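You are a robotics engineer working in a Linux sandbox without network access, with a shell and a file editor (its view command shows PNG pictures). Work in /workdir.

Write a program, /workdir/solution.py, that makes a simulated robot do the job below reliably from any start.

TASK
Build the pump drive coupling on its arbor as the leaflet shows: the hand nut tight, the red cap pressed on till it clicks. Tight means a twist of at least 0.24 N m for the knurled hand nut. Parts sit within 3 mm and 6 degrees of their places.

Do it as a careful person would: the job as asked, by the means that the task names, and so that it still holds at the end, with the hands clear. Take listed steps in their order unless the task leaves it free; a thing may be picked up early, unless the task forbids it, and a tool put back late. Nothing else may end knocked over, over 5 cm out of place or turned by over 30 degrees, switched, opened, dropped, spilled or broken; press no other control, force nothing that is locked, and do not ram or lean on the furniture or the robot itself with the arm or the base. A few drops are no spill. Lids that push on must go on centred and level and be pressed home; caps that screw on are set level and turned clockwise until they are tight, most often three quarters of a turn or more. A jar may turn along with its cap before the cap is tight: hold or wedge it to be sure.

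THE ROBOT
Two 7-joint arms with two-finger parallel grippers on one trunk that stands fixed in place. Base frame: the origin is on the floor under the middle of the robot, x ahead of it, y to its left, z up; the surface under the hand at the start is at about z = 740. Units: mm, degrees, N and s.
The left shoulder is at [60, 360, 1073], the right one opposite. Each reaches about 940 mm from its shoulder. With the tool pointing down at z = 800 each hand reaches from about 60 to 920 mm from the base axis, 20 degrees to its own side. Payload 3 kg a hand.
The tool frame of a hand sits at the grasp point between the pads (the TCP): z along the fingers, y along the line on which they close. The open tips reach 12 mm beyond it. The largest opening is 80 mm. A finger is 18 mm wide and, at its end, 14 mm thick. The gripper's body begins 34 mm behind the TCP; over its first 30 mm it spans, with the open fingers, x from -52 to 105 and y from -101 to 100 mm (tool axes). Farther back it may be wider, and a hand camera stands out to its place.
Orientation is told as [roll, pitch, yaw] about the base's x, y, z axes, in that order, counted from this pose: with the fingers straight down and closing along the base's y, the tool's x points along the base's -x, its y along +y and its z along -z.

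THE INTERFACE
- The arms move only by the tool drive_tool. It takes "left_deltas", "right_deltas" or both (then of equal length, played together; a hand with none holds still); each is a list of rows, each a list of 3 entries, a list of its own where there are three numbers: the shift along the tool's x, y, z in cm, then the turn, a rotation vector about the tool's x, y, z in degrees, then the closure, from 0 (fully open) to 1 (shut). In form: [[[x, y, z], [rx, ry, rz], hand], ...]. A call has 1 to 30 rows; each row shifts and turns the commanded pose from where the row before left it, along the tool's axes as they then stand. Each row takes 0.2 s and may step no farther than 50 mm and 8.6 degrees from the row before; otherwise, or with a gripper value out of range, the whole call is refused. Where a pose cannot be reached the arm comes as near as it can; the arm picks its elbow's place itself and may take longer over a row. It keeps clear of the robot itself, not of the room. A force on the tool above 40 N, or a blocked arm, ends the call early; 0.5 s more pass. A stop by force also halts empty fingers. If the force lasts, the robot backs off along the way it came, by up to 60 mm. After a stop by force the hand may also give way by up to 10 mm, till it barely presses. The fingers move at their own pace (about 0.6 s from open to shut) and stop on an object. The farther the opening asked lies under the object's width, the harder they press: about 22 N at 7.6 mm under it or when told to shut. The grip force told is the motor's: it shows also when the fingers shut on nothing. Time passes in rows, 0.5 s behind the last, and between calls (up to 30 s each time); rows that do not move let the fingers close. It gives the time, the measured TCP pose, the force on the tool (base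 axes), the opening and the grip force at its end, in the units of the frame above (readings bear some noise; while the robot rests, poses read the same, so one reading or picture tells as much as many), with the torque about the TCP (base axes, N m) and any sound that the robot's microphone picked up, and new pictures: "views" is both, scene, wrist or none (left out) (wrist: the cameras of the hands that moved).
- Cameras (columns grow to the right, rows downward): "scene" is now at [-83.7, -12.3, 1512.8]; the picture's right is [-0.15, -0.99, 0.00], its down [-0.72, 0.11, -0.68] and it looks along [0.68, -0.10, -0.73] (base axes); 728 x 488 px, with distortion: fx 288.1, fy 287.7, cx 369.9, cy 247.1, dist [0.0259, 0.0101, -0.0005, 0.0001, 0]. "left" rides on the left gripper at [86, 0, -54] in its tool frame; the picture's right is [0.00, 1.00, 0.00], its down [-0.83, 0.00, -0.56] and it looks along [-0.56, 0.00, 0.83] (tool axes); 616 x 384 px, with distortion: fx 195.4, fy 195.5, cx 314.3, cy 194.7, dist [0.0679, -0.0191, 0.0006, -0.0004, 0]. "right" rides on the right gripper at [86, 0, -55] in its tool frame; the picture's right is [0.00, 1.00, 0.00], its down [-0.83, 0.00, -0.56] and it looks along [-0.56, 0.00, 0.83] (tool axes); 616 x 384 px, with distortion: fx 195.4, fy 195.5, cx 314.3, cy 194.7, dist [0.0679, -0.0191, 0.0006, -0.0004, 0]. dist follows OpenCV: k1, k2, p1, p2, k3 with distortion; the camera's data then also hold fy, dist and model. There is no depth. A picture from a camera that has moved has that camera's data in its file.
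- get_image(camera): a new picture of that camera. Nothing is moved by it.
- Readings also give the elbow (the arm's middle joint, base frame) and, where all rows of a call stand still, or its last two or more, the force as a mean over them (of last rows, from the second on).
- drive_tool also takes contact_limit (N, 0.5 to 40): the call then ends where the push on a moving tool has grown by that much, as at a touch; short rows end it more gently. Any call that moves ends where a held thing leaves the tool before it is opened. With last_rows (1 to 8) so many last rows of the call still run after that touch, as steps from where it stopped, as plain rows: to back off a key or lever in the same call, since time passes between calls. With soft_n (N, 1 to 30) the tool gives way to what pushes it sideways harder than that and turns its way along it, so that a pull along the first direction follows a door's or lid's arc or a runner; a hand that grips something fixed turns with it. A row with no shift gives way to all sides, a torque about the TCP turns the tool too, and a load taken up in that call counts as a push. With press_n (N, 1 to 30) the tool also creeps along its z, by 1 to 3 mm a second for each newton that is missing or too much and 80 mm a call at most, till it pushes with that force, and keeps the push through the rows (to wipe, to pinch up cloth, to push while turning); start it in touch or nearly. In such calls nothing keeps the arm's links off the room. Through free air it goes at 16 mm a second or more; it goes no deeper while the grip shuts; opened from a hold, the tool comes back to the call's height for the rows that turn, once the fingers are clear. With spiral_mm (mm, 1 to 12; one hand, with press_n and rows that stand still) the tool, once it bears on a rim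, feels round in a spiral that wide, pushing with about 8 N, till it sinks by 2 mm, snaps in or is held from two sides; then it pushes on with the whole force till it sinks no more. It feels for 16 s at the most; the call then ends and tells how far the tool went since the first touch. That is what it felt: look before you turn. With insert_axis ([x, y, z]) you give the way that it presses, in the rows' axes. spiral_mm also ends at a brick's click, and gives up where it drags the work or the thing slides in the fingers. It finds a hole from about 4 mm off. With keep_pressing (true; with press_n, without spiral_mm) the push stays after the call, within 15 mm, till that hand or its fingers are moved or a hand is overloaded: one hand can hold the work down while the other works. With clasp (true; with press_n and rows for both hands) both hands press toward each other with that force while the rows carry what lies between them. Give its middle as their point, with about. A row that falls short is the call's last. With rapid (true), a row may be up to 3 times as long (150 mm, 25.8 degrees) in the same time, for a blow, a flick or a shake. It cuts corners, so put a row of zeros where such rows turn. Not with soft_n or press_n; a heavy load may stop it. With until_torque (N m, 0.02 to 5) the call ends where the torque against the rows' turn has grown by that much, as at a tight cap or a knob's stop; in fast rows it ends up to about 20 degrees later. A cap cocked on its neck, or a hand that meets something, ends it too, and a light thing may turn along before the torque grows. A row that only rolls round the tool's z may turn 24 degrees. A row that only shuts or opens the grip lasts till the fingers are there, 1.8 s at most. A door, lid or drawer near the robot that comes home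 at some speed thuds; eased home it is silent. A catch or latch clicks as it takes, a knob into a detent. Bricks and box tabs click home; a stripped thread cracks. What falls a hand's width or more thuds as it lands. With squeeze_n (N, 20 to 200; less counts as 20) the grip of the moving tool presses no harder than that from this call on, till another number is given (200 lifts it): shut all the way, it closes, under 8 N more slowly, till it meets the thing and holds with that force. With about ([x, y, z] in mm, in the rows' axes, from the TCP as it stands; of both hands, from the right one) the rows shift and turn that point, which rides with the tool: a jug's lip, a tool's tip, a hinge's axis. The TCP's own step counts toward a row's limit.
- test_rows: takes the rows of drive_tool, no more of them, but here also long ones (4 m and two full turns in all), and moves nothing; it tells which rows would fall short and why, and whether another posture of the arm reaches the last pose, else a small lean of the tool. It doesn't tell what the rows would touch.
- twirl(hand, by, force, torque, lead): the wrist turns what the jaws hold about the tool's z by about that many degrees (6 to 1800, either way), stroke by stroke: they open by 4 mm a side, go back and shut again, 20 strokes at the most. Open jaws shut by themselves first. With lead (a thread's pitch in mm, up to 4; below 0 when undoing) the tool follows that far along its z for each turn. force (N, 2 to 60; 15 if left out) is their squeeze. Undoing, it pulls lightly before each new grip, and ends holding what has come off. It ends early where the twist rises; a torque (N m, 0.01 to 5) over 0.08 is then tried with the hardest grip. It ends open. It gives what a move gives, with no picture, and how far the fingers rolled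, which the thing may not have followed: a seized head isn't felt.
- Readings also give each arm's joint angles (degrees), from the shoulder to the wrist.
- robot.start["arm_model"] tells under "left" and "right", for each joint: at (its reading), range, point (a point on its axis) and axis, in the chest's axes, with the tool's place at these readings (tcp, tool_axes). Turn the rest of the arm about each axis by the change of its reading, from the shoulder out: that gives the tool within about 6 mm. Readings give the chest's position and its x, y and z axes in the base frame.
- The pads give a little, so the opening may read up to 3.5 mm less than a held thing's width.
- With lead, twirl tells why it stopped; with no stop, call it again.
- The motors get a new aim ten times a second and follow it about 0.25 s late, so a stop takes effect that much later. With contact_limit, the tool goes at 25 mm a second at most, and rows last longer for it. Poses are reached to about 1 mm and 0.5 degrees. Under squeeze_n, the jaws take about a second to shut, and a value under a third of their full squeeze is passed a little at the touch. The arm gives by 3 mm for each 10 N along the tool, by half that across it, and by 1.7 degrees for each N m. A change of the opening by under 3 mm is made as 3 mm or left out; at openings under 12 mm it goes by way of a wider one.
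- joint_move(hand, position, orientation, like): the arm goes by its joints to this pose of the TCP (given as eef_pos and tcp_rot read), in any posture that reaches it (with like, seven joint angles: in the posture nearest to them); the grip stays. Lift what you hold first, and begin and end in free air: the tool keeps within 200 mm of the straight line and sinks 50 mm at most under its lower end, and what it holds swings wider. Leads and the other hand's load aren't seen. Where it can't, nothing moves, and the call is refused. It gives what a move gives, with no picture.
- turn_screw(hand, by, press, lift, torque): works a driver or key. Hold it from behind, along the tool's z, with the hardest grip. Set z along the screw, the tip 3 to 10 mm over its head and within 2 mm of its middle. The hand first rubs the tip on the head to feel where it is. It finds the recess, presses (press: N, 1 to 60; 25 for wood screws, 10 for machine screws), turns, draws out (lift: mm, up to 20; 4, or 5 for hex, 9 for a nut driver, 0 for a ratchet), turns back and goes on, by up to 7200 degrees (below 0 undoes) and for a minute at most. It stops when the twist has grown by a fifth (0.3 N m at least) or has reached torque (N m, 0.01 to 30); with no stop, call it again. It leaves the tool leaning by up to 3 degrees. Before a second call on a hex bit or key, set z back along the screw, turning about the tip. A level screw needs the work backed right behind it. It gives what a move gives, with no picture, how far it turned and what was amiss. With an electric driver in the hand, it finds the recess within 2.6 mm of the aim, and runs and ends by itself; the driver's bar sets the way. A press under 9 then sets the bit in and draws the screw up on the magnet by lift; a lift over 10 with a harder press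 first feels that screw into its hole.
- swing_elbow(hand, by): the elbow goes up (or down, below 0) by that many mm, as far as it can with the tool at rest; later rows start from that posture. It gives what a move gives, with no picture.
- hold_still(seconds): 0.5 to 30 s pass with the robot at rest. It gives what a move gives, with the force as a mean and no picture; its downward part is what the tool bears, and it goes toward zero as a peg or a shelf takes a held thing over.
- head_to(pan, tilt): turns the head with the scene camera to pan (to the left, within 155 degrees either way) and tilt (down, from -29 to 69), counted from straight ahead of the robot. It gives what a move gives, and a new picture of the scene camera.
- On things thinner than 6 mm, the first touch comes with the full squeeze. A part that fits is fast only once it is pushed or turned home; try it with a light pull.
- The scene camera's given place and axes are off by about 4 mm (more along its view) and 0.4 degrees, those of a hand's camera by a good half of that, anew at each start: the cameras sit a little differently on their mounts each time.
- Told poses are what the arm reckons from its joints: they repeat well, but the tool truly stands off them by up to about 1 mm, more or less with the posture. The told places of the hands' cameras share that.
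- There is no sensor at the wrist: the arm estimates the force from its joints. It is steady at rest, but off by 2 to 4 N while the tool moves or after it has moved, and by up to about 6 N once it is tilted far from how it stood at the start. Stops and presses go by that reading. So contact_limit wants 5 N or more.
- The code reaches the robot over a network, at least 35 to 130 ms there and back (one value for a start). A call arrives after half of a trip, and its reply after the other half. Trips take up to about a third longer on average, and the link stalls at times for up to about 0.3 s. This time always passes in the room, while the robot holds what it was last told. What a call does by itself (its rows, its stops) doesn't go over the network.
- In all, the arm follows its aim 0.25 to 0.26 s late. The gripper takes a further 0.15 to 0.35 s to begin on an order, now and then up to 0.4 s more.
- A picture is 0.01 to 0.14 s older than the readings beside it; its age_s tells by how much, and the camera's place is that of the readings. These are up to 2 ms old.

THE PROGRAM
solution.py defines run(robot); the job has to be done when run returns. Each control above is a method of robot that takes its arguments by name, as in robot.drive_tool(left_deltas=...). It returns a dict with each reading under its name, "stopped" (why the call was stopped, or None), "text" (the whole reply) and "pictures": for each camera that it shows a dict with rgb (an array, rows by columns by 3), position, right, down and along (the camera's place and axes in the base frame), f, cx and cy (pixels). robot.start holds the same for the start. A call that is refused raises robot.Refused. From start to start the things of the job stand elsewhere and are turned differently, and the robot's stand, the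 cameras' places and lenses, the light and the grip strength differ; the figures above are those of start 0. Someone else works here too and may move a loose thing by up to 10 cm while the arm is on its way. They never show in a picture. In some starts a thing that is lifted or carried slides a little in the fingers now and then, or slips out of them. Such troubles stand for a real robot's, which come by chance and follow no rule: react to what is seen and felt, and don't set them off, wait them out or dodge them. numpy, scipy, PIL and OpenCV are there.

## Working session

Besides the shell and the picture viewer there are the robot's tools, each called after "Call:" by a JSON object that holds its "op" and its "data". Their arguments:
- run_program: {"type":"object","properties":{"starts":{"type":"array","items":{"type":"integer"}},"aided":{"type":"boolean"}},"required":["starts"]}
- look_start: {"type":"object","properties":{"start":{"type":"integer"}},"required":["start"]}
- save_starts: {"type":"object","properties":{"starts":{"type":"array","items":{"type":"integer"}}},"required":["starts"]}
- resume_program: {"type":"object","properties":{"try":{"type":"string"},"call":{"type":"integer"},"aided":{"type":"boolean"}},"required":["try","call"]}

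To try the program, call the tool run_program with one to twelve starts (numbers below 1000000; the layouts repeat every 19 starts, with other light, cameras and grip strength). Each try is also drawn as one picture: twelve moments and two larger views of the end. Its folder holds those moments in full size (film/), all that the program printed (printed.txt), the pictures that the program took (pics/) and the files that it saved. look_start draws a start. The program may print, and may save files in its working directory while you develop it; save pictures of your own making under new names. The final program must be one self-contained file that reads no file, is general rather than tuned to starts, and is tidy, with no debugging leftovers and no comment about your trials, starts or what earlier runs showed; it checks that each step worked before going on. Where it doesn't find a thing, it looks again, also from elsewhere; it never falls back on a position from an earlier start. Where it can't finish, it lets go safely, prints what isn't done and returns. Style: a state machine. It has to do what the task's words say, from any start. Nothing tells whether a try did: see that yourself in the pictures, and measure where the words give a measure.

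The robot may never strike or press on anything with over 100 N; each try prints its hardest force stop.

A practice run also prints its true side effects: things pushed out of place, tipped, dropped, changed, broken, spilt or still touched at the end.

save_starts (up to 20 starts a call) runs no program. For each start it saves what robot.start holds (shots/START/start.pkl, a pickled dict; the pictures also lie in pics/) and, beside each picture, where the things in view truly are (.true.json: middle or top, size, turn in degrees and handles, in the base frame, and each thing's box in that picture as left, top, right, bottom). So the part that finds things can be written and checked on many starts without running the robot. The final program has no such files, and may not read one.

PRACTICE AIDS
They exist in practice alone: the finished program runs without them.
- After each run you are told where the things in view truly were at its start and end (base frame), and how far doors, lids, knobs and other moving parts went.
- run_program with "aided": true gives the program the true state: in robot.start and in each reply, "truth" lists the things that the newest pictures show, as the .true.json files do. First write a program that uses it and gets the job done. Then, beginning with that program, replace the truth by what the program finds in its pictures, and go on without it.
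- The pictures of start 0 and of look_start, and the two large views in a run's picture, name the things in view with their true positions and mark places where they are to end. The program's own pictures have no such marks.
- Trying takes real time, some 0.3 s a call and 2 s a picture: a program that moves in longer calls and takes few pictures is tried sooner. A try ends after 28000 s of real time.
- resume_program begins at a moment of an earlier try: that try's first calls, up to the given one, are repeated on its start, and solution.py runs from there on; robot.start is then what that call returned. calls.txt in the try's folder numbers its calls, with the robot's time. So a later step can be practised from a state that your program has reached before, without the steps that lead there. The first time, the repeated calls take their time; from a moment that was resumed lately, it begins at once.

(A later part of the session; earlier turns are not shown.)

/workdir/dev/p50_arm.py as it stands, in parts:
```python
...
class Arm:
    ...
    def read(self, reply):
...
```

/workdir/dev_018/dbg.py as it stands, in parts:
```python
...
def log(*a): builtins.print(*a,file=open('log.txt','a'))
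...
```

View /tmp/a.png

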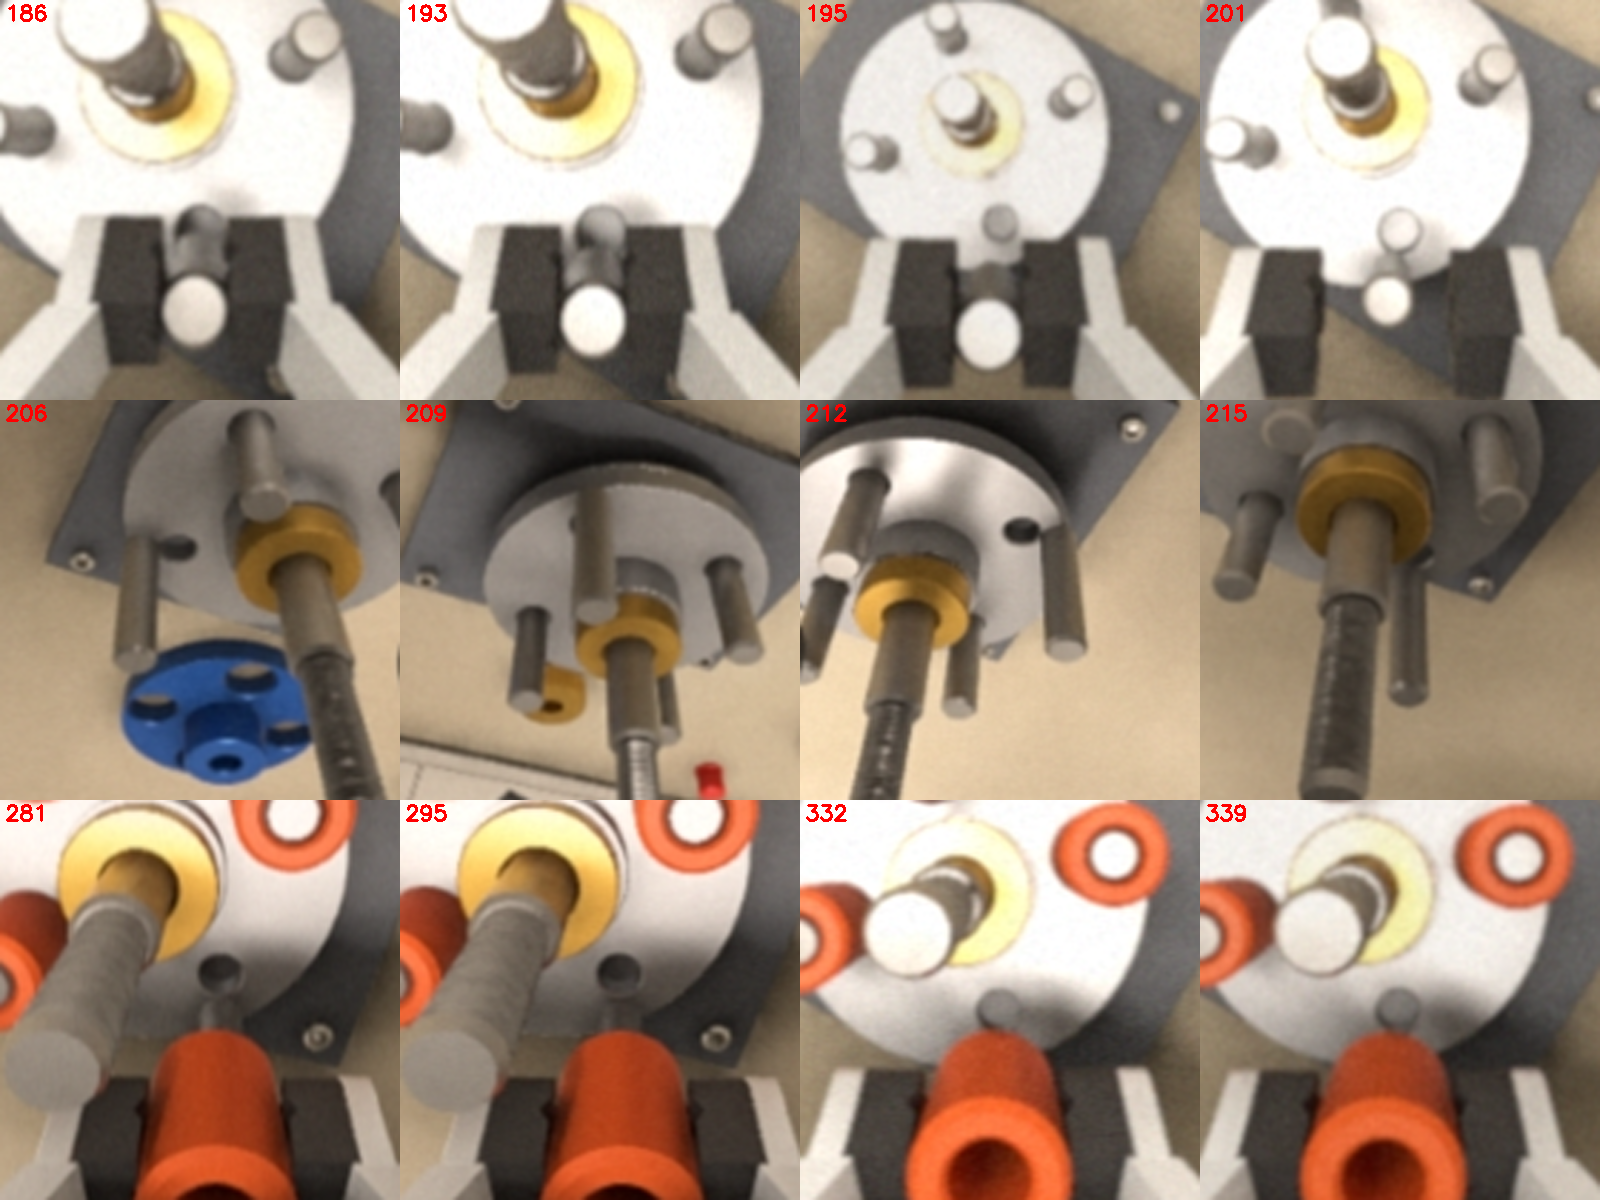

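```bash
cd /workdir; grep -n "^def " dev/p40_find.py; sed -n '/^def find_in_hand/,$p' dev/p40_find.py; cat > /tmp/ps.py <<'E'
import glob,re,os
for d in sorted(glob.glob('/workdir/runs/0[3-9]*')):
    if not os.path.exists(d+'/log.txt'): continue
    L=open(d+'/log.txt').read()
    for m in re.finditer(r'STATE inspect (\w[\w ]*?) [\d.]+\n(.*?)(?=STATE)',L,re.S):
        b=m.group(2); s=re.findall(r'seat (\d) ([\d.]+) (\d+)',b)
        if len(s)>1: print(os.path.basename(d),m.group(1),s,re.findall(r'inspect (.*)',b))
E
python3 /tmp/ps.py | sort -k2,2 -s | cut -c1-220
```

```text
109:def likely_places(paint_map, kind, spots, rests, count):
124:def lean_of(pose):
129:def spun(kind, pose, angle):
135:def fit_at_rest(views, kind, pose, bodies=(), shift=5.0, **options):
141:def examine(views, kind, pose, bodies=()):
163:def fit_propped(views, kind, pose, bodies):
182:def free_spots(area, step, bodies, climb=False):
194:def find(views, kind, spots, rests, bodies=(), tries=3, close=False):
227:def turned(kind, yaws, lean=0):
231:def find_in_hand(view, kind, held, bodies):
245:def fits_along_seat(view, kind, home, bodies):
251:def best_of_all_views(views, kind, fits, bodies):
261:def fit_stand(views, washer):
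269:def find_walls(views, middle, bodies):
def find_in_hand(view, kind, held, bodies):
    """Fits a held part, which may have slid in the fingers; the fit's pose is in the tool's frame."""
    frame = upright(*view.hand.p, heading(view.hand.R[:, 1]) - 90)

    def trial(x, z):
        start = (view.hand * held).shifted(frame.R @ [x, 0, z])
        fit = fit_model([view], kind.solids, start, [1.5, 1, 3, 0, 0.5, 0], bodies, (6, 4, 2, 1.5), frame)
        fit.support *= (1 - 0.02 * abs(x) - 0.003 * abs(z)) * min(1, fit.count / 15)
        return fit

    best = max((trial(x, z) for x in (0, -5, 5) for z in range(4, -25, -4)), key=lambda fit: fit.support)
    return Fit(view.hand.inverse() * best.pose, best.support, best.count)


def fits_along_seat(view, kind, home, bodies):
    """Fits of a part at home and at each height at which it may have got stuck."""
    slack = [0.7, 0.7, 2, 0, 0, 2 * (kind.period > 0)]
    return [fit_model([view], kind.solids, home.raised(rise), slack, bodies) for rise in range(0, int(kind.hover), 4)]


def best_of_all_views(views, kind, fits, bodies):
    """Of each view's fits along a seat, the one whose edges and paint all the views together bear out best."""
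    paint_map, pooled = PaintMap(views, kind.paint, bodies), []
    for alike in zip(*fits):
        pose, count = max(alike, key=lambda fit: fit.support * fit.count).pose, sum(fit.count for fit in alike)
        support = sum(fit.support * fit.count for fit in alike) / max(count, 20) * (0.75 if pooled else 1)
        pooled.append(Fit(pose, support * (kind is PIN or ramp(paint_map.match(kind, pose), 0.3, 0.5)), count))
    return max(pooled, key=lambda fit: fit.support)


def fit_stand(views, washer):
    """The pose of the stand under the washer."""
    views = sorted(views, key=lambda view: norm(view.eye - washer.pose.p))[:4]
    fits = [fit_at_rest(views, STAND, upright(*washer.pose.p[:2], BENCH, yaw), [washer], 1.5, reaches=(3, 2, 1.5))
            for yaw in range(0, 180, 10)]
    return max(fits, key=lambda fit: fit.support).pose


def find_walls(views, middle, bodies):
    """The walls behind and beside the bench: where its colour ends, going out from the middle."""
    paint_map = PaintMap(views, "grey", bodies)
    walls = []
    for bearing, width in ((0, 550), (90, 220), (-90, 220)):
        frame = upright(*middle[:2], BENCH, bearing)
        ranges = np.arange(250, 900, 5)
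        grey = np.array([np.percentile(paint_map.share(frame.out(grid([far], np.arange(-width, width, 10), 0))), 65)
                         for far in ranges])
        rise = [grey[k:k + 10].mean() - grey[k - 10:k].mean() for k in range(10, len(ranges) - 10)]
        if max(rise) > 0.3:
            walls.append(Body([Solid((500, 2000), -100, 1500, (500 + ranges[10 + np.argmax(rise)], 0))], frame, 12))
    return walls


040_start85 bush [('1', '0.0', '34'), ('5', '0.0', '202')] ['[-1.97 -0.45 -1.97] 0.15 0.0 202 err [ -1.3 -51.8  -1.9] tilt 0']
040_start88 bush [('1', '0.0', '56'), ('5', '0.0', '252')] ['[-0.26 -0.32  2.01] -0.15 0.0 252 err [-108.4  -52.2   37.1] tilt 0']
040_start89 bush [('1', '0.0', '56'), ('5', '0.0', '228')] ['[-0.47 -0.24  0.52] -0.02 0.0 228 err [-50.3  -0.9   0. ] tilt 0']
040_start90 bush [('1', '0.0', '33'), ('5', '0.0', '197')] ['[ 0.28  2.19 -0.14] -0.14 0.0 197 err [-89. 101.  35.] tilt 0']
044_start123 bush [('1', '0.0', '0'), ('5', '0.0', '199')] ['[-0.03 -2.93  1.96] 0.02 0.0 199 err [-52.3  -1.8   1.5] tilt 0']
052_start183 bush [('1', '0.34', '76'), ('5', '0.83', '238')] ['[ 0.5 -0.2  1.6] -0.03 0.83 238 err [-1.6  1.   1.1] tilt 0']
059_start155 bush [('1', '0.46', '26'), ('5', '0.81', '203')] ['[-1.51  0.05  1.21] -0.04 0.81 203 err [-0.3  0.4  0.8] tilt 0']
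040_start85 collar [('1', '0.0', '67'), ('5', '0.0', '220')] ['[-0.23  0.06 -2.86] -0.05 0.0 220 err [174.   -5.4  47.4] tilt 0']
040_start88 collar [('1', '0.0', '62'), ('5', '0.0', '206')] ['[-0.35 -0.46  1.87] -0.0 0.0 206 err [236.5  15.6  51.3] tilt 0']
040_start89 collar [('1', '0.0', '61'), ('5', '0.0', '214')] ['[ 2.55  1.63 -2.33] 0.06 0.0 214 err [288.1 -65.2  47.8] tilt 0']
040_start90 collar [('1', '0.0', '45'), ('5', '0.0', '189')] ['[ 0.15 -0.25  0.25] -0.0 0.0 189 err [ 232.5 -116.    49.9] tilt 0']
050_start149 drive hub [('1', '0.12', '135'), ('5', '0.12', '1135')] ['[-1.28 -0.39  0.55] -0.57 0.12 1135 err [-161.4  -54.4   24.2] tilt 0 yaw -18.6']
040_start85 nut [('1', '0.0', '85'), ('5', '0.0', '414')] ['[-1.59 -1.    0.49] 0.2 0.0 414 err [235.1  86.1 107.3] tilt 0']
049_start141 nut [('1', '0.0', '140'), ('5', '0.34', '471'), ('1', '0.82', '99')] ['[ 0.09 -0.07  0.94] 0.0 0.34 471 err [-1.1  1.5 11.4] tilt 180', '[-0.13  0.28  0.42] 0.02 0.82 99 err [-1.3  0.5  0.5] tilt 180']
049_start147 nut [('1', '0.02', '132'), ('5', '0.35', '437'), ('1', '0.74', '96')] ['[-0.28  0.16 -0.32] -0.08 0.35 437 err [-0.9 -1.3 10.2] tilt 180', '[ 0.84 -0.5   0.48] -0.05 0.74 96 err [-0.  -0.8  0. ] tilt 180']
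049_start153 nut [('1', '0.0', '123'), ('5', '0.26', '419'), ('1', '0.75', '98')] ['[ 0.04 -0.24  0.16] -0.0 0.26 419 err [ 1.1  0.7 11.9] tilt 180', '[ 1.04 -0.73  0.24] -0.0 0.75 98 err [ 0.5 -0.3 -0.3] tilt 180']
049_start154 nut [('1', '0.33', '178'), ('5', '0.3', '396'), ('1', '0.39', '42'), ('5', '0.33', '175')] ['[ 0.42  0.65 12.23] 0.0 0.3 396 err [-4.1 -0.4 -4.8] tilt 141', '[-0.15  0.45 27.35] -0.01 0.33 175 err [-5.4 -0.3
049_start157 nut [('1', '0.13', '132'), ('5', '0.36', '462'), ('1', '0.79', '97')] ['[-0.32 -0.07 -0.13] -0.02 0.36 462 err [-1.9 -0.1 10.4] tilt 180', '[-0.18  0.16  0.5 ] 0.01 0.79 97 err [-2.4  0.5  0.6] tilt 180']
040_start85 pin [('1', '0.27', '42'), ('5', '0.18', '171')] ['[-0.18  0.23 -0.13] 0.01 0.18 171 err [-1.2 51.5 -0.5] tilt 0']
040_start85 pin [('1', '0.17', '67'), ('5', '0.17', '169')] ['[ 0.15 -0.15  0.73] 0.09 0.17 169 err [-0.9 51.6  0.4] tilt 0']
040_start88 pin [('1', '0.3', '25'), ('5', '0.19', '207')] ['[ 0.39 -0.16 14.  ] -0.11 0.19 207 err [-7.8 64.9 39.1] tilt 0']
040_start88 pin [('1', '0.25', '25'), ('5', '0.19', '147')] ['[-0.79  3.5   0.7 ] -0.11 0.19 147 err [-52.7   2.8  -0.4] tilt 0']
040_start88 pin [('1', '0.61', '26'), ('5', '0.84', '146')] ['[-1.12  3.28  0.54] -0.08 0.84 146 err [ 0.1  3.2 -0.6] tilt 0']
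040_start89 pin [('1', '0.36', '40'), ('5', '0.27', '180')] ['[ 0.14 -0.08 -0.22] 0.0 0.27 180 err [  10.7 -141.    24.9] tilt 0']
040_start89 pin [('1', '0.64', '40'), ('5', '0.68', '177')] ['[0.46 0.46 1.11] -0.08 0.68 177 err [1.4 0.2 0.2] tilt 0']
040_start89 pin [('1', '0.3', '26'), ('5', '0.18', '166')] ['[2.77 1.67 1.29] 0.05 0.18 166 err [-49.8   0.2   0.5] tilt 0']
040_start89 pin [('1', '0.7', '38'), ('5', '0.79', '174')] ['[ 2.71  1.63 -0.97] 0.2 0.79 174 err [ 1.   1.5 -1.4] tilt 0']
040_start90 pin [('1', '0.33', '26'), ('5', '0.24', '151')] ['[ 0.   -0.81  1.66] 0.02 0.24 151 err [-103.3   36.4   26.2] tilt 0']
040_start90 pin [('1', '0.63', '40'), ('5', '0.79', '166')] ['[ 0.63 -0.51  0.16] -0.0 0.79 166 err [-1.1  0.1 -1.4] tilt 0']
040_start90 pin [('1', '0.3', '21'), ('5', '0.21', '144')] ['[0.75 1.23 1.68] -0.1 0.21 144 err [-52.4   1.1   0.3] tilt 0']
040_start90 pin [('1', '0.58', '22'), ('5', '0.8', '143')] ['[-0.12 -0.23  0.92] -0.02 0.8 143 err [-0.9  0.9 -0.7] tilt 0']
041_start100 pin [('1', '0.59', '25'), ('5', '0.76', '152')] ['[-0.21 -0.94  1.25] -0.05 0.76 152 err [-0.1 -1.3  0.2] tilt 0']
041_start101 pin [('1', '0.65', '24'), ('5', '0.77', '152')] ['[ 0.37 -0.48 -0.06] -0.21 0.77 152 err [ 1.1  1.3 -0.6] tilt 0']
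041_start102 pin [('1', '0.55', '20'), ('5', '0.73', '154')] ['[0.17 0.05 0.25] -0.03 0.73 154 err [ 0.7 -0.4 -0.8] tilt 0']
041_start102 pin [('1', '0.62', '38'), ('5', '0.82', '163')] ['[-0.49  0.1   0.22] 0.0 0.82 163 err [-0.  -0.4 -0.9] tilt 0']
041_start102 pin [('1', '0.62', '25'), ('5', '0.83', '159')] ['[ 0.66 -0.2   0.13] -0.01 0.83 159 err [ 0.8 -0.4 -1.3] tilt 0']
041_start91 pin [('1', '0.59', '22'), ('5', '0.77', '156')] ['[ 0.58 -0.06  0.12] -0.05 0.77 156 err [ 1.5  1.3 -1. ] tilt 0']
041_start91 pin [('1', '0.72', '25'), ('5', '0.79', '153')] ['[ 0.41 -0.15  0.97] -0.05 0.79 153 err [ 1.1  1.1 -0.2] tilt 0']
041_start91 pin [('1', '0.4', '28'), ('5', '0.22', '157')] ['[0.24 1.17 1.65] -0.38 0.22 157 err [-30.8 -14.8   6.3] tilt 90']
041_start92 pin [('1', '0.49', '25'), ('5', '0.76', '149')] ['[ 0.09 -0.01  0.02] 0.01 0.76 149 err [-1.2 -0.8 -0.6] tilt 0']
041_start92 pin [('1', '0.56', '25'), ('5', '0.76', '148')] ['[ 0.26 -0.09 -0.01] -0.01 0.76 148 err [-0.6 -0.  -0.8] tilt 0']
041_start93 pin [('1', '0.46', '24'), ('5', '0.79', '154')] ['[-0.49  0.14  0.57] 0.02 0.79 154 err [ 1.2 -1.1 -0.4] tilt 0']
041_start93 pin [('1', '0.71', '27'), ('5', '0.79', '161')] ['[ 0.88 -0.59  0.41] -0.07 0.79 161 err [ 1.4 -1.  -0.6] tilt 0']
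041_start93 pin [('1', '0.66', '27'), ('5', '0.81', '155')] ['[ 3.15 -1.93 -0.05] 0.43 0.81 155 err [ 1.8 -1.8 -0.9] tilt 0']
041_start95 pin [('1', '0.69', '38'), ('5', '0.77', '176')] ['[-2.31 -0.86 -0.23] 0.17 0.77 176 err [-1.5 -0.7 -0.1] tilt 0']
041_start95 pin [('1', '0.68', '40'), ('5', '0.81', '167')] ['[ 1.23 -0.37  0.01] -0.04 0.81 167 err [-0.9 -0.5 -0.7] tilt 0']
041_start96 pin [('1', '0.67', '23'), ('5', '0.81', '145')] ['[-0.25  0.05  0.67] 0.05 0.81 145 err [-0.5 -0.9 -0.2] tilt 0']
041_start96 pin [('1', '0.55', '40'), ('5', '0.74', '160')] ['[-0.24  0.93  0.3 ] 0.02 0.74 160 err [-0.9 -0.2 -0.6] tilt 0']
041_start96 pin [('1', '0.71', '24'), ('5', '0.78', '151')] ['[-2.72 -3.28  0.39] -0.47 0.78 151 err [-0.5 -2.  -0.6] tilt 0']
041_start97 pin [('1', '0.67', '25'), ('5', '0.79', '152')] ['[-0.15  0.1   1.08] -0.19 0.79 152 err [-0.8 -2.1 -0.2] tilt 0']
041_start97 pin [('1', '0.4', '40'), ('5', '0.77', '166')] ['[-0.63 -1.97  1.2 ] -0.04 0.77 166 err [-0.7 -0.9 -0.4] tilt 0']
041_start98 pin [('1', '0.64', '24'), ('5', '0.77', '148')] ['[ 0.3   0.16 -0.17] -0.02 0.77 148 err [ 1.1  1.2 -1.1] tilt 0']
041_start98 pin [('1', '0.48', '38'), ('5', '0.77', '166')] ['[0.16 3.6  1.02] 0.18 0.77 166 err [-0.2  2.8 -0.2] tilt 0']
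041_start99 pin [('1', '0.64', '40'), ('5', '0.8', '160')] ['[-0.22  0.29  0.25] 0.06 0.8 160 err [ 1.3  0.4 -0.6] tilt 0']
041_start99 pin [('1', '0.7', '23'), ('5', '0.86', '147')] ['[ 0.15 -0.67  0.15] -0.01 0.86 147 err [ 1.2 -0.  -0.9] tilt 0']
042_start91 pin [('1', '0.68', '24'), ('5', '0.77', '159')] ['[ 0.25 -0.33 -0.18] -0.07 0.77 159 err [ 0.9  0.9 -0.8] tilt 0']
042_start94 pin [('1', '0.65', '40'), ('5', '0.73', '162')] ['[ 0.06 -0.02  0.09] -0.01 0.73 162 err [ 1.1 -0.3 -0.6] tilt 0']
043_start103 pin [('1', '0.65', '25'), ('5', '0.78', '154')] ['[-0.34  0.26 -0.12] -0.25 0.78 154 err [-0.7 -0.2 -0.5] tilt 0']
043_start103 pin [('1', '0.53', '40'), ('5', '0.78', '171')] ['[-1.55  0.42  0.36] -0.42 0.78 171 err [-1.5 -0.6  0.1] tilt 0']
043_start104 pin [('1', '0.63', '38'), ('5', '0.83', '165')] ['[-1.63  2.59 -0.4 ] 0.41 0.83 165 err [-0.1 -0.1 -0.7] tilt 0']
043_start105 pin [('1', '0.0', '0'), ('5', '0.77', '132')] ['[-0.8  -0.28  0.15] -0.01 0.77 132 err [ 1.2  2.5 -0.9] tilt 0']
043_start105 pin [('1', '0.68', '25'), ('5', '0.75', '163')] ['[0.5  0.79 0.2 ] -0.07 0.75 163 err [ 1.7  1.4 -1.1] tilt 0']
043_start108 pin [('1', '0.67', '40'), ('5', '0.72', '179')] ['[-0.26 -0.07  0.22] -0.02 0.72 179 err [-1.  -1.2 -0.6] tilt 0']
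043_start109 pin [('1', '0.66', '22'), ('5', '0.75', '150')] ['[ 0.2  -0.76  0.02] -0.01 0.75 150 err [ 0.4 -0.1 -0.8] tilt 0']
043_start109 pin [('1', '0.7', '40'), ('5', '0.76', '162')] ['[ 0.   -0.56  0.18] 0.06 0.76 162 err [ 1.1 -0.1 -0.8] tilt 0']
043_start110 pin [('1', '0.67', '25'), ('5', '0.79', '159')] ['[ 0.04 -0.59  0.89] 0.28 0.79 159 err [-0.5 -0.2  0.1] tilt 0']
043_start111 pin [('1', '0.63', '26'), ('5', '0.83', '153')] ['[-0.16  0.07  0.42] 0.02 0.83 153 err [ 0.8 -0.  -0.5] tilt 0']
043_start111 pin [('1', '0.67', '24'), ('5', '0.83', '153')] ['[-0.    0.62  0.27] -0.08 0.83 153 err [ 0.   0.5 -0.5] tilt 0']
043_start112 pin [('1', '0.57', '27'), ('5', '0.77', '156')] ['[-0.55  0.13  0.93] 0.08 0.77 156 err [ 0.9 -0.6 -0.2] tilt 0']
043_start112 pin [('1', '0.48', '24'), ('5', '0.76', '150')] ['[-0.46  1.04  0.91] 0.0 0.76 150 err [ 0.9 -0.  -0.1] tilt 0']
043_start113 pin [('1', '0.59', '22'), ('5', '0.81', '146')] ['[1.31 1.32 0.85] -0.1 0.81 146 err [ 0.6  1.1 -0.4] tilt 0']
043_start114 pin [('1', '0.55', '22'), ('5', '0.78', '160')] ['[0.5  0.49 0.77] -0.08 0.78 160 err [1.2 1.6 0.3] tilt 0']
043_start114 pin [('1', '0.66', '23'), ('5', '0.86', '159')] ['[1.93 1.65 0.87] -0.32 0.86 159 err [1.  1.2 0.1] tilt 0']
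044_start115 pin [('1', '0.67', '42'), ('5', '0.8', '162')] ['[-0.25 -0.09  0.43] 0.04 0.8 162 err [-0.7 -0.6 -0.6] tilt 0']
044_start116 pin [('1', '0.0', '0'), ('5', '0.75', '124')] ['[ 0.1  -0.23 -0.41] -0.11 0.75 124 err [ 2.6 -0.3 -1.6] tilt 0']
044_start116 pin [('1', '0.49', '38'), ('5', '0.76', '160')] ['[ 1.13 -1.05 -0.17] -0.37 0.76 160 err [ 1.7 -0.8 -1.3] tilt 0']
044_start117 pin [('1', '0.71', '40'), ('5', '0.79', '171')] ['[ 0.06 -0.04  0.27] 0.01 0.79 171 err [ 0.   1.  -0.7] tilt 0']
044_start118 pin [('1', '0.68', '27'), ('5', '0.77', '155')] ['[-0.58  0.12  0.34] 0.08 0.77 155 err [-1.3 -0.2 -0.7] tilt 0']
044_start118 pin [('1', '0.65', '38'), ('5', '0.77', '166')] ['[-0.48 -0.16  0.32] 0.01 0.77 166 err [-1.   0.2 -0.7] tilt 0']
044_start119 pin [('1', '0.7', '20'), ('5', '0.8', '146')] ['[ 0.04 -0.38  0.37] -0.01 0.8 146 err [ 0.5 -0.6 -0.5] tilt 0']
044_start119 pin [('1', '0.62', '40'), ('5', '0.71', '162')] ['[ 3.72 -0.25 -0.46] -0.15 0.71 162 err [ 1.   0.6 -1. ] tilt 0']
044_start119 pin [('1', '0.65', '38'), ('5', '0.8', '160')] ['[-3.6   1.64  0.77] -0.09 0.8 160 err [-2.1  1.1 -0.2] tilt 0']
044_start120 pin [('1', '0.72', '24'), ('5', '0.73', '152')] ['[ 0.42  0.2  -0.47] -0.18 0.73 152 err [ 1.5  1.7 -1.7] tilt 0']
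044_start120 pin [('1', '0.7', '21'), ('5', '0.73', '143')] ['[ 0.18  2.74 -0.14] -0.25 0.73 143 err [ 0.2  1.6 -0.9] tilt 0']
044_start122 pin [('1', '0.54', '24'), ('5', '0.81', '153')] ['[-2.22 -0.01  1.71] 0.33 0.81 153 err [-2.3 -0.8  0.3] tilt 0']
044_start122 pin [('1', '0.62', '24'), ('5', '0.81', '145')] ['[-2.55 -1.78  0.28] 0.4 0.81 145 err [-2.8 -1.4 -1. ] tilt 0']
044_start123 pin [('1', '0.63', '38'), ('5', '0.79', '162')] ['[ 0.03 -3.21 -0.66] 0.05 0.79 162 err [-0.3 -1.4 -1. ] tilt 0']
044_start124 pin [('1', '0.7', '26'), ('5', '0.77', '162')] ['[ 0.26 -0.47  0.43] -0.2 0.77 162 err [-1.1 -1.4 -0.2] tilt 0']
044_start125 pin [('1', '0.71', '26'), ('5', '0.77', '136')] ['[ 0.44 -0.35 -0.3 ] -0.03 0.77 136 err [-0.1  2.7 -0.9] tilt 0']
044_start126 pin [('1', '0.66', '26'), ('5', '0.79', '150')] ['[-0.35 -0.53 -0.02] -0.02 0.79 150 err [-0.2 -0.5 -0.7] tilt 0']
044_start126 pin [('1', '0.61', '22'), ('5', '0.78', '148')] ['[1.57 0.13 1.68] -0.35 0.78 148 err [ 0.7 -0.3  0.8] tilt 0']
046_start134 pin [('1', '0.7', '23'), ('5', '0.82', '145')] ['[-0.97  0.11  0.49] 0.02 0.82 145 err [-1.5 -0.4 -0.5] tilt 0']
046_start134 pin [('1', '0.65', '40'), ('5', '0.75', '158')] ['[0.82 0.18 1.88] -0.04 0.75 158 err [-0.8  0.2  1. ] tilt 0']
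047_start139 pin [('1', '0.61', '26'), ('5', '0.75', '142')] ['[ 0.51  0.37 -0.18] -0.24 0.75 142 err [ 1.  -0.8 -1.1] tilt 0']
047_start140 pin [('1', '0.65', '27'), ('5', '0.82', '161')] ['[ 0.44 -0.58  0.57] 0.0 0.82 161 err [ 0.6  0.7 -0.1] tilt 0']
047_start141 pin [('1', '0.66', '24'), ('5', '0.84', '150')] ['[-0.69  1.04  1.  ] -0.41 0.84 150 err [-1.1  0.7 -0.1] tilt 0']
047_start143 pin [('1', '0.32', '28'), ('5', '0.2', '160')] ['[-0.54  0.02  0.16] -0.15 0.2 160 err [-104.3  -45.5   25.9] tilt 0']
047_start144 pin [('1', '0.67', '40'), ('5', '0.73', '164')] ['[-0.34 -0.36  0.22] 0.08 0.73 164 err [-0.8  1.4 -0.8] tilt 0']
047_start144 pin [('1', '0.58', '24'), ('5', '0.77', '143')] ['[0.68 4.15 0.09] -0.4 0.77 143 err [ 0.3  1.9 -0.6] tilt 0']
047_start146 pin [('1', '0.69', '38'), ('5', '0.82', '162')] ['[-1.99 -2.21  0.1 ] 0.2 0.82 162 err [-2.1 -1.9 -0.2] tilt 0']
047_start147 pin [('1', '0.65', '38'), ('5', '0.72', '167')] ['[-0.77 -0.03  0.38] 0.0 0.72 167 err [ 0.2 -0.6 -0.7] tilt 0']
047_start147 pin [('1', '0.65', '42'), ('5', '0.78', '163')] ['[-0.1   0.04  0.58] 0.07 0.78 163 err [-0.4 -1.3 -0.7] tilt 0']
047_start148 pin [('1', '0.72', '21'), ('5', '0.81', '149')] ['[ 0.99 -2.59  0.21] -0.17 0.81 149 err [ 1.1 -1.6 -0.8] tilt 0']
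047_start148 pin [('1', '0.59', '22'), ('5', '0.83', '158')] ['[ 0.89 -2.59  0.12] -0.08 0.83 158 err [ 0.9 -2.9 -1. ] tilt 0']
047_start149 pin [('1', '0.7', '24'), ('5', '0.89', '160')] ['[ 1.4  -0.79 -0.23] 0.22 0.89 160 err [ 0.3 -0.8 -1.3] tilt 0']
047_start150 pin [('1', '0.69', '23'), ('5', '0.82', '154')] ['[-0.46 -0.27  0.82] 0.04 0.82 154 err [ 0.3 -0.5 -0.4] tilt 0']
049_start141 pin [('1', '0.5', '26'), ('5', '0.79', '150')] ['[-0.6   1.24  0.79] -0.36 0.79 150 err [-0.3  0.  -0.2] tilt 0']
049_start141 pin [('1', '0.54', '38'), ('5', '0.75', '159')] ['[0.02 1.23 1.38] -0.4 0.75 159 err [-0.1  1.1  1.1] tilt 0']
049_start147 pin [('1', '0.57', '40'), ('5', '0.74', '165')] ['[-0.26 -0.07  0.74] 0.06 0.74 165 err [-0.3 -1.  -0.6] tilt 0']
049_start153 pin [('1', '0.68', '27'), ('5', '0.73', '148')] ['[0.69 0.33 0.59] 0.01 0.73 148 err [ 0.  -0.4 -0.9] tilt 0']
049_start153 pin [('1', '0.62', '40'), ('5', '0.77', '162')] ['[-0.33 -0.17  0.28] -0.04 0.77 162 err [-0.4 -0.3 -1. ] tilt 0']
049_start154 pin [('1', '0.51', '24'), ('5', '0.84', '151')] ['[2.33 1.58 0.76] 0.23 0.84 151 err [ 1.3  0.9 -0.3] tilt 0']
049_start155 pin [('1', '0.57', '24'), ('5', '0.82', '151')] ['[-1.1   2.49  0.89] 0.36 0.82 151 err [-1.   2.   0.3] tilt 0']
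050_start146 pin [('1', '0.44', '24'), ('5', '0.8', '152')] ['[-2.32 -1.19  0.18] 0.01 0.8 152 err [-2.2 -0.8 -0.2] tilt 0']
050_start146 pin [('1', '0.69', '36'), ('5', '0.78', '160')] ['[-1.14 -1.37 -0.27] 0.05 0.78 160 err [-1.3 -0.5 -0.3] tilt 0']
050_start149 pin [('1', '0.61', '23'), ('5', '0.85', '147')] ['[-0.57  0.21  0.01] -0.0 0.85 147 err [-0.5  0.5 -1.2] tilt 0']
050_start149 pin [('1', '0.64', '20'), ('5', '0.84', '150')] ['[ 1.54 -0.52 -0.25] 0.25 0.84 150 err [ 0.4  0.1 -1.1] tilt 0']
050_start154 pin [('1', '0.55', '23'), ('5', '0.83', '148')] ['[1.93 1.69 0.35] 0.23 0.83 148 err [ 1.2  1.1 -0.9] tilt 0']
050_start155 pin [('1', '0.61', '25'), ('5', '0.85', '152')] ['[-0.86  2.44  0.46] 0.36 0.85 152 err [-0.6  0.5 -0. ] tilt 0']
050_start161 pin [('1', '0.61', '21'), ('5', '0.79', '152')] ['[-0.56  0.98  1.02] 0.03 0.79 152 err [-0.3  1.1 -0. ] tilt 0']
050_start161 pin [('1', '0.69', '38'), ('5', '0.83', '174')] ['[-2.29 -0.06 -0.37] -0.04 0.83 174 err [-0.9 -0.9 -1.1] tilt 0']
050_start162 pin [('1', '0.71', '25'), ('5', '0.7', '154')] ['[-0.43 -0.94  2.35] -0.03 0.7 154 err [-0.8  0.8  1.4] tilt 0']
050_start162 pin [('1', '0.6', '26'), ('5', '0.69', '167')] ['[0.57 0.39 0.63] -0.07 0.69 167 err [-1.4  1.7 -0.2] tilt 0']
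050_start162 pin [('1', '0.64', '25'), ('5', '0.75', '153')] ['[ 0.6  -0.6   0.59] -0.02 0.75 153 err [-0.4  1.6 -0.4] tilt 0']
050_start162 pin [('1', '0.68', '50'), ('5', '0.78', '186')] ['[-0.01  1.07  0.04] -0.02 0.78 186 err [-0.5  2.3 -0.9] tilt 0']
052_start175 pin [('1', '0.7', '22'), ('5', '0.83', '134')] ['[ 0.28 -0.33  0.43] 0.02 0.83 134 err [-0.6 -0.8 -0.7] tilt 0']
052_start177 pin [('1', '0.0', '0'), ('5', '0.83', '128')] ['[ 0.4  -0.32  0.54] -0.2 0.83 128 err [ 1.3 -2.  -0.1] tilt 0']
052_start177 pin [('1', '0.67', '42'), ('5', '0.81', '173')] ['[2.74 0.09 1.96] -0.12 0.81 173 err [1.3 0.8 0.5] tilt 0']
052_start179 pin [('1', '0.5', '38'), ('5', '0.79', '163')] ['[1.14 1.15 0.37] 0.25 0.79 163 err [ 1.   0.5 -0.9] tilt 0']
052_start179 pin [('1', '0.64', '38'), ('5', '0.83', '159')] ['[0.32 0.17 1.31] 0.21 0.83 159 err [ 0.7  1.3 -0.3] tilt 0']
052_start180 pin [('1', '0.49', '38'), ('5', '0.73', '166')] ['[ 2.26 -1.17 -0.5 ] 0.22 0.73 166 err [ 0.6  0.4 -1.4] tilt 0']
052_start181 pin [('1', '0.63', '24'), ('5', '0.69', '158')] ['[ 0.53  0.2  -0.41] -0.07 0.69 158 err [-0.4 -0.5 -1.6] tilt 0']
052_start181 pin [('1', '0.71', '26'), ('5', '0.76', '152')] ['[-1.48 -1.64  0.14] 0.21 0.76 152 err [-2.1 -1.6 -0.7] tilt 0']
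052_start182 pin [('1', '0.71', '40'), ('5', '0.81', '166')] ['[-0.63 -0.18  1.48] -0.15 0.81 166 err [-1.5  3.   1. ] tilt 0']
052_start183 pin [('1', '0.65', '26'), ('5', '0.78', '145')] ['[ 1.82 -1.25  0.31] -0.2 0.78 145 err [ 1.   0.  -0.6] tilt 0']
052_start183 pin [('1', '0.38', '23'), ('5', '0.79', '145')] ['[-2.38  1.66  0.01] 0.23 0.79 145 err [-2.   0.9 -0.8] tilt 0']
052_start184 pin [('1', '0.63', '38'), ('5', '0.78', '162')] ['[ 1.01 -0.67 -0.26] -0.2 0.78 162 err [ 0.7 -0.4 -0.6] tilt 0']
052_start186 pin [('1', '0.68', '26'), ('5', '0.75', '164')] ['[ 0.62  0.31 -0.4 ] -0.07 0.75 164 err [ 2.   2.2 -1.8] tilt 0']
059_start144 pin [('1', '0.63', '25'), ('5', '0.73', '152')] ['[-0.28  0.32  0.99] 0.0 0.73 152 err [-1.1  1.5  0.4] tilt 0']
059_start144 pin [('1', '0.55', '24'), ('5', '0.71', '135')] ['[ 0.1  -1.03  0.96] -0.09 0.71 135 err [-0.4 -1.8  0.4] tilt 0']
059_start144 pin [('1', '0.68', '40'), ('5', '0.77', '150')] ['[0.07 0.21 0.17] 0.03 0.77 150 err [ 1.3 -1.2 -0.4] tilt 0']
059_start155 pin [('1', '0.62', '38'), ('5', '0.82', '172')] ['[-0.83  2.61  0.44] 0.31 0.82 172 err [-1.3  1.5  0.1] tilt 0']
059_start175 pin [('1', '0.68', '25'), ('5', '0.81', '140')] ['[-0.1  -0.02  0.26] 0.07 0.81 140 err [-0.  -0.3 -0.8] tilt 0']
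059_start175 pin [('1', '0.57', '25'), ('5', '0.79', '138')] ['[ 0.24  0.67 -0.36] -0.02 0.79 138 err [ 0.6  0.1 -1.2] tilt 0']
059_start175 pin [('1', '0.71', '40'), ('5', '0.83', '158')] ['[ 0.53 -0.55  0.17] -0.05 0.83 158 err [-0.4 -0.6 -0.9] tilt 0']
059_start177 pin [('1', '0.0', '0'), ('5', '0.85', '127')] ['[ 0.31 -0.5  -0.1 ] -0.14 0.85 127 err [ 2.1 -0.8 -0.6] tilt 0']
059_start177 pin [('1', '0.58', '40'), ('5', '0.78', '169')] ['[ 2.4  -0.22  1.58] -0.06 0.78 169 err [ 1.4 -0.1  0.2] tilt 0']
059_start179 pin [('1', '0.71', '38'), ('5', '0.81', '172')] ['[-0.41  0.6   0.  ] -0.03 0.81 172 err [ 0.5  0.7 -0.9] tilt 0']
059_start179 pin [('1', '0.68', '22'), ('5', '0.86', '153')] ['[1.39 1.25 0.99] 0.17 0.86 153 err [0.9 1.8 0.1] tilt 0']
059_start184 pin [('1', '0.48', '21'), ('5', '0.77', '145')] ['[ 1.51 -0.45 -0.39] -0.16 0.77 145 err [ 0.8 -0.1 -0.3] tilt 0']
059_start184 pin [('1', '0.65', '36'), ('5', '0.53', '167')] ['[-0.09  0.39  0.02] 0.02 0.53 167 err [ 11.3   4.1 -10.1] tilt 0']
059_start93 pin [('1', '0.68', '24'), ('5', '0.81', '152')] ['[-0.01 -0.13  1.36] 0.07 0.81 152 err [ 1.4 -0.8  0.7] tilt 0']
059_start93 pin [('1', '0.72', '28'), ('5', '0.81', '162')] ['[-0.2  -0.01 -0.28] 0.01 0.81 162 err [ 0.2 -0.7 -0.7] tilt 0']
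059_start93 pin [('1', '0.65', '40'), ('5', '0.79', '178')] ['[ 3.18 -1.8  -0.27] 0.39 0.79 178 err [ 1.2 -2.  -1. ] tilt 0']
059_start93 pin [('1', '0.66', '21'), ('5', '0.81', '143')] ['[0.77 0.27 0.5 ] 0.02 0.81 143 err [ 0.9 -0.5 -0.1] tilt 0']
040_start88 washer [('1', '0.0', '56'), ('5', '0.21', '254')] ['[ 0.71  0.75 32.  ] -0.01 0.21 254 err [236.2  -9.8 123.7] tilt 0']
040_start89 washer [('1', '0.0', '62'), ('5', '0.15', '310')] ['[ 0.12 -0.47 23.7 ] 0.01 0.15 310 err [289.1 -65.2 115.6] tilt 0']
040_start90 washer [('1', '0.0', '62'), ('5', '0.19', '252')] ['[ 0.26  2.48 28.68] -0.2 0.19 252 err [ 232.7 -115.5  120.3] tilt 0']
059_start155 washer [('1', '0.01', '53'), ('5', '0.16', '284')] ['[0.69 0.52 4.83] -0.09 0.16 284 err [ -0.9 159.   96.8] tilt 0']
```

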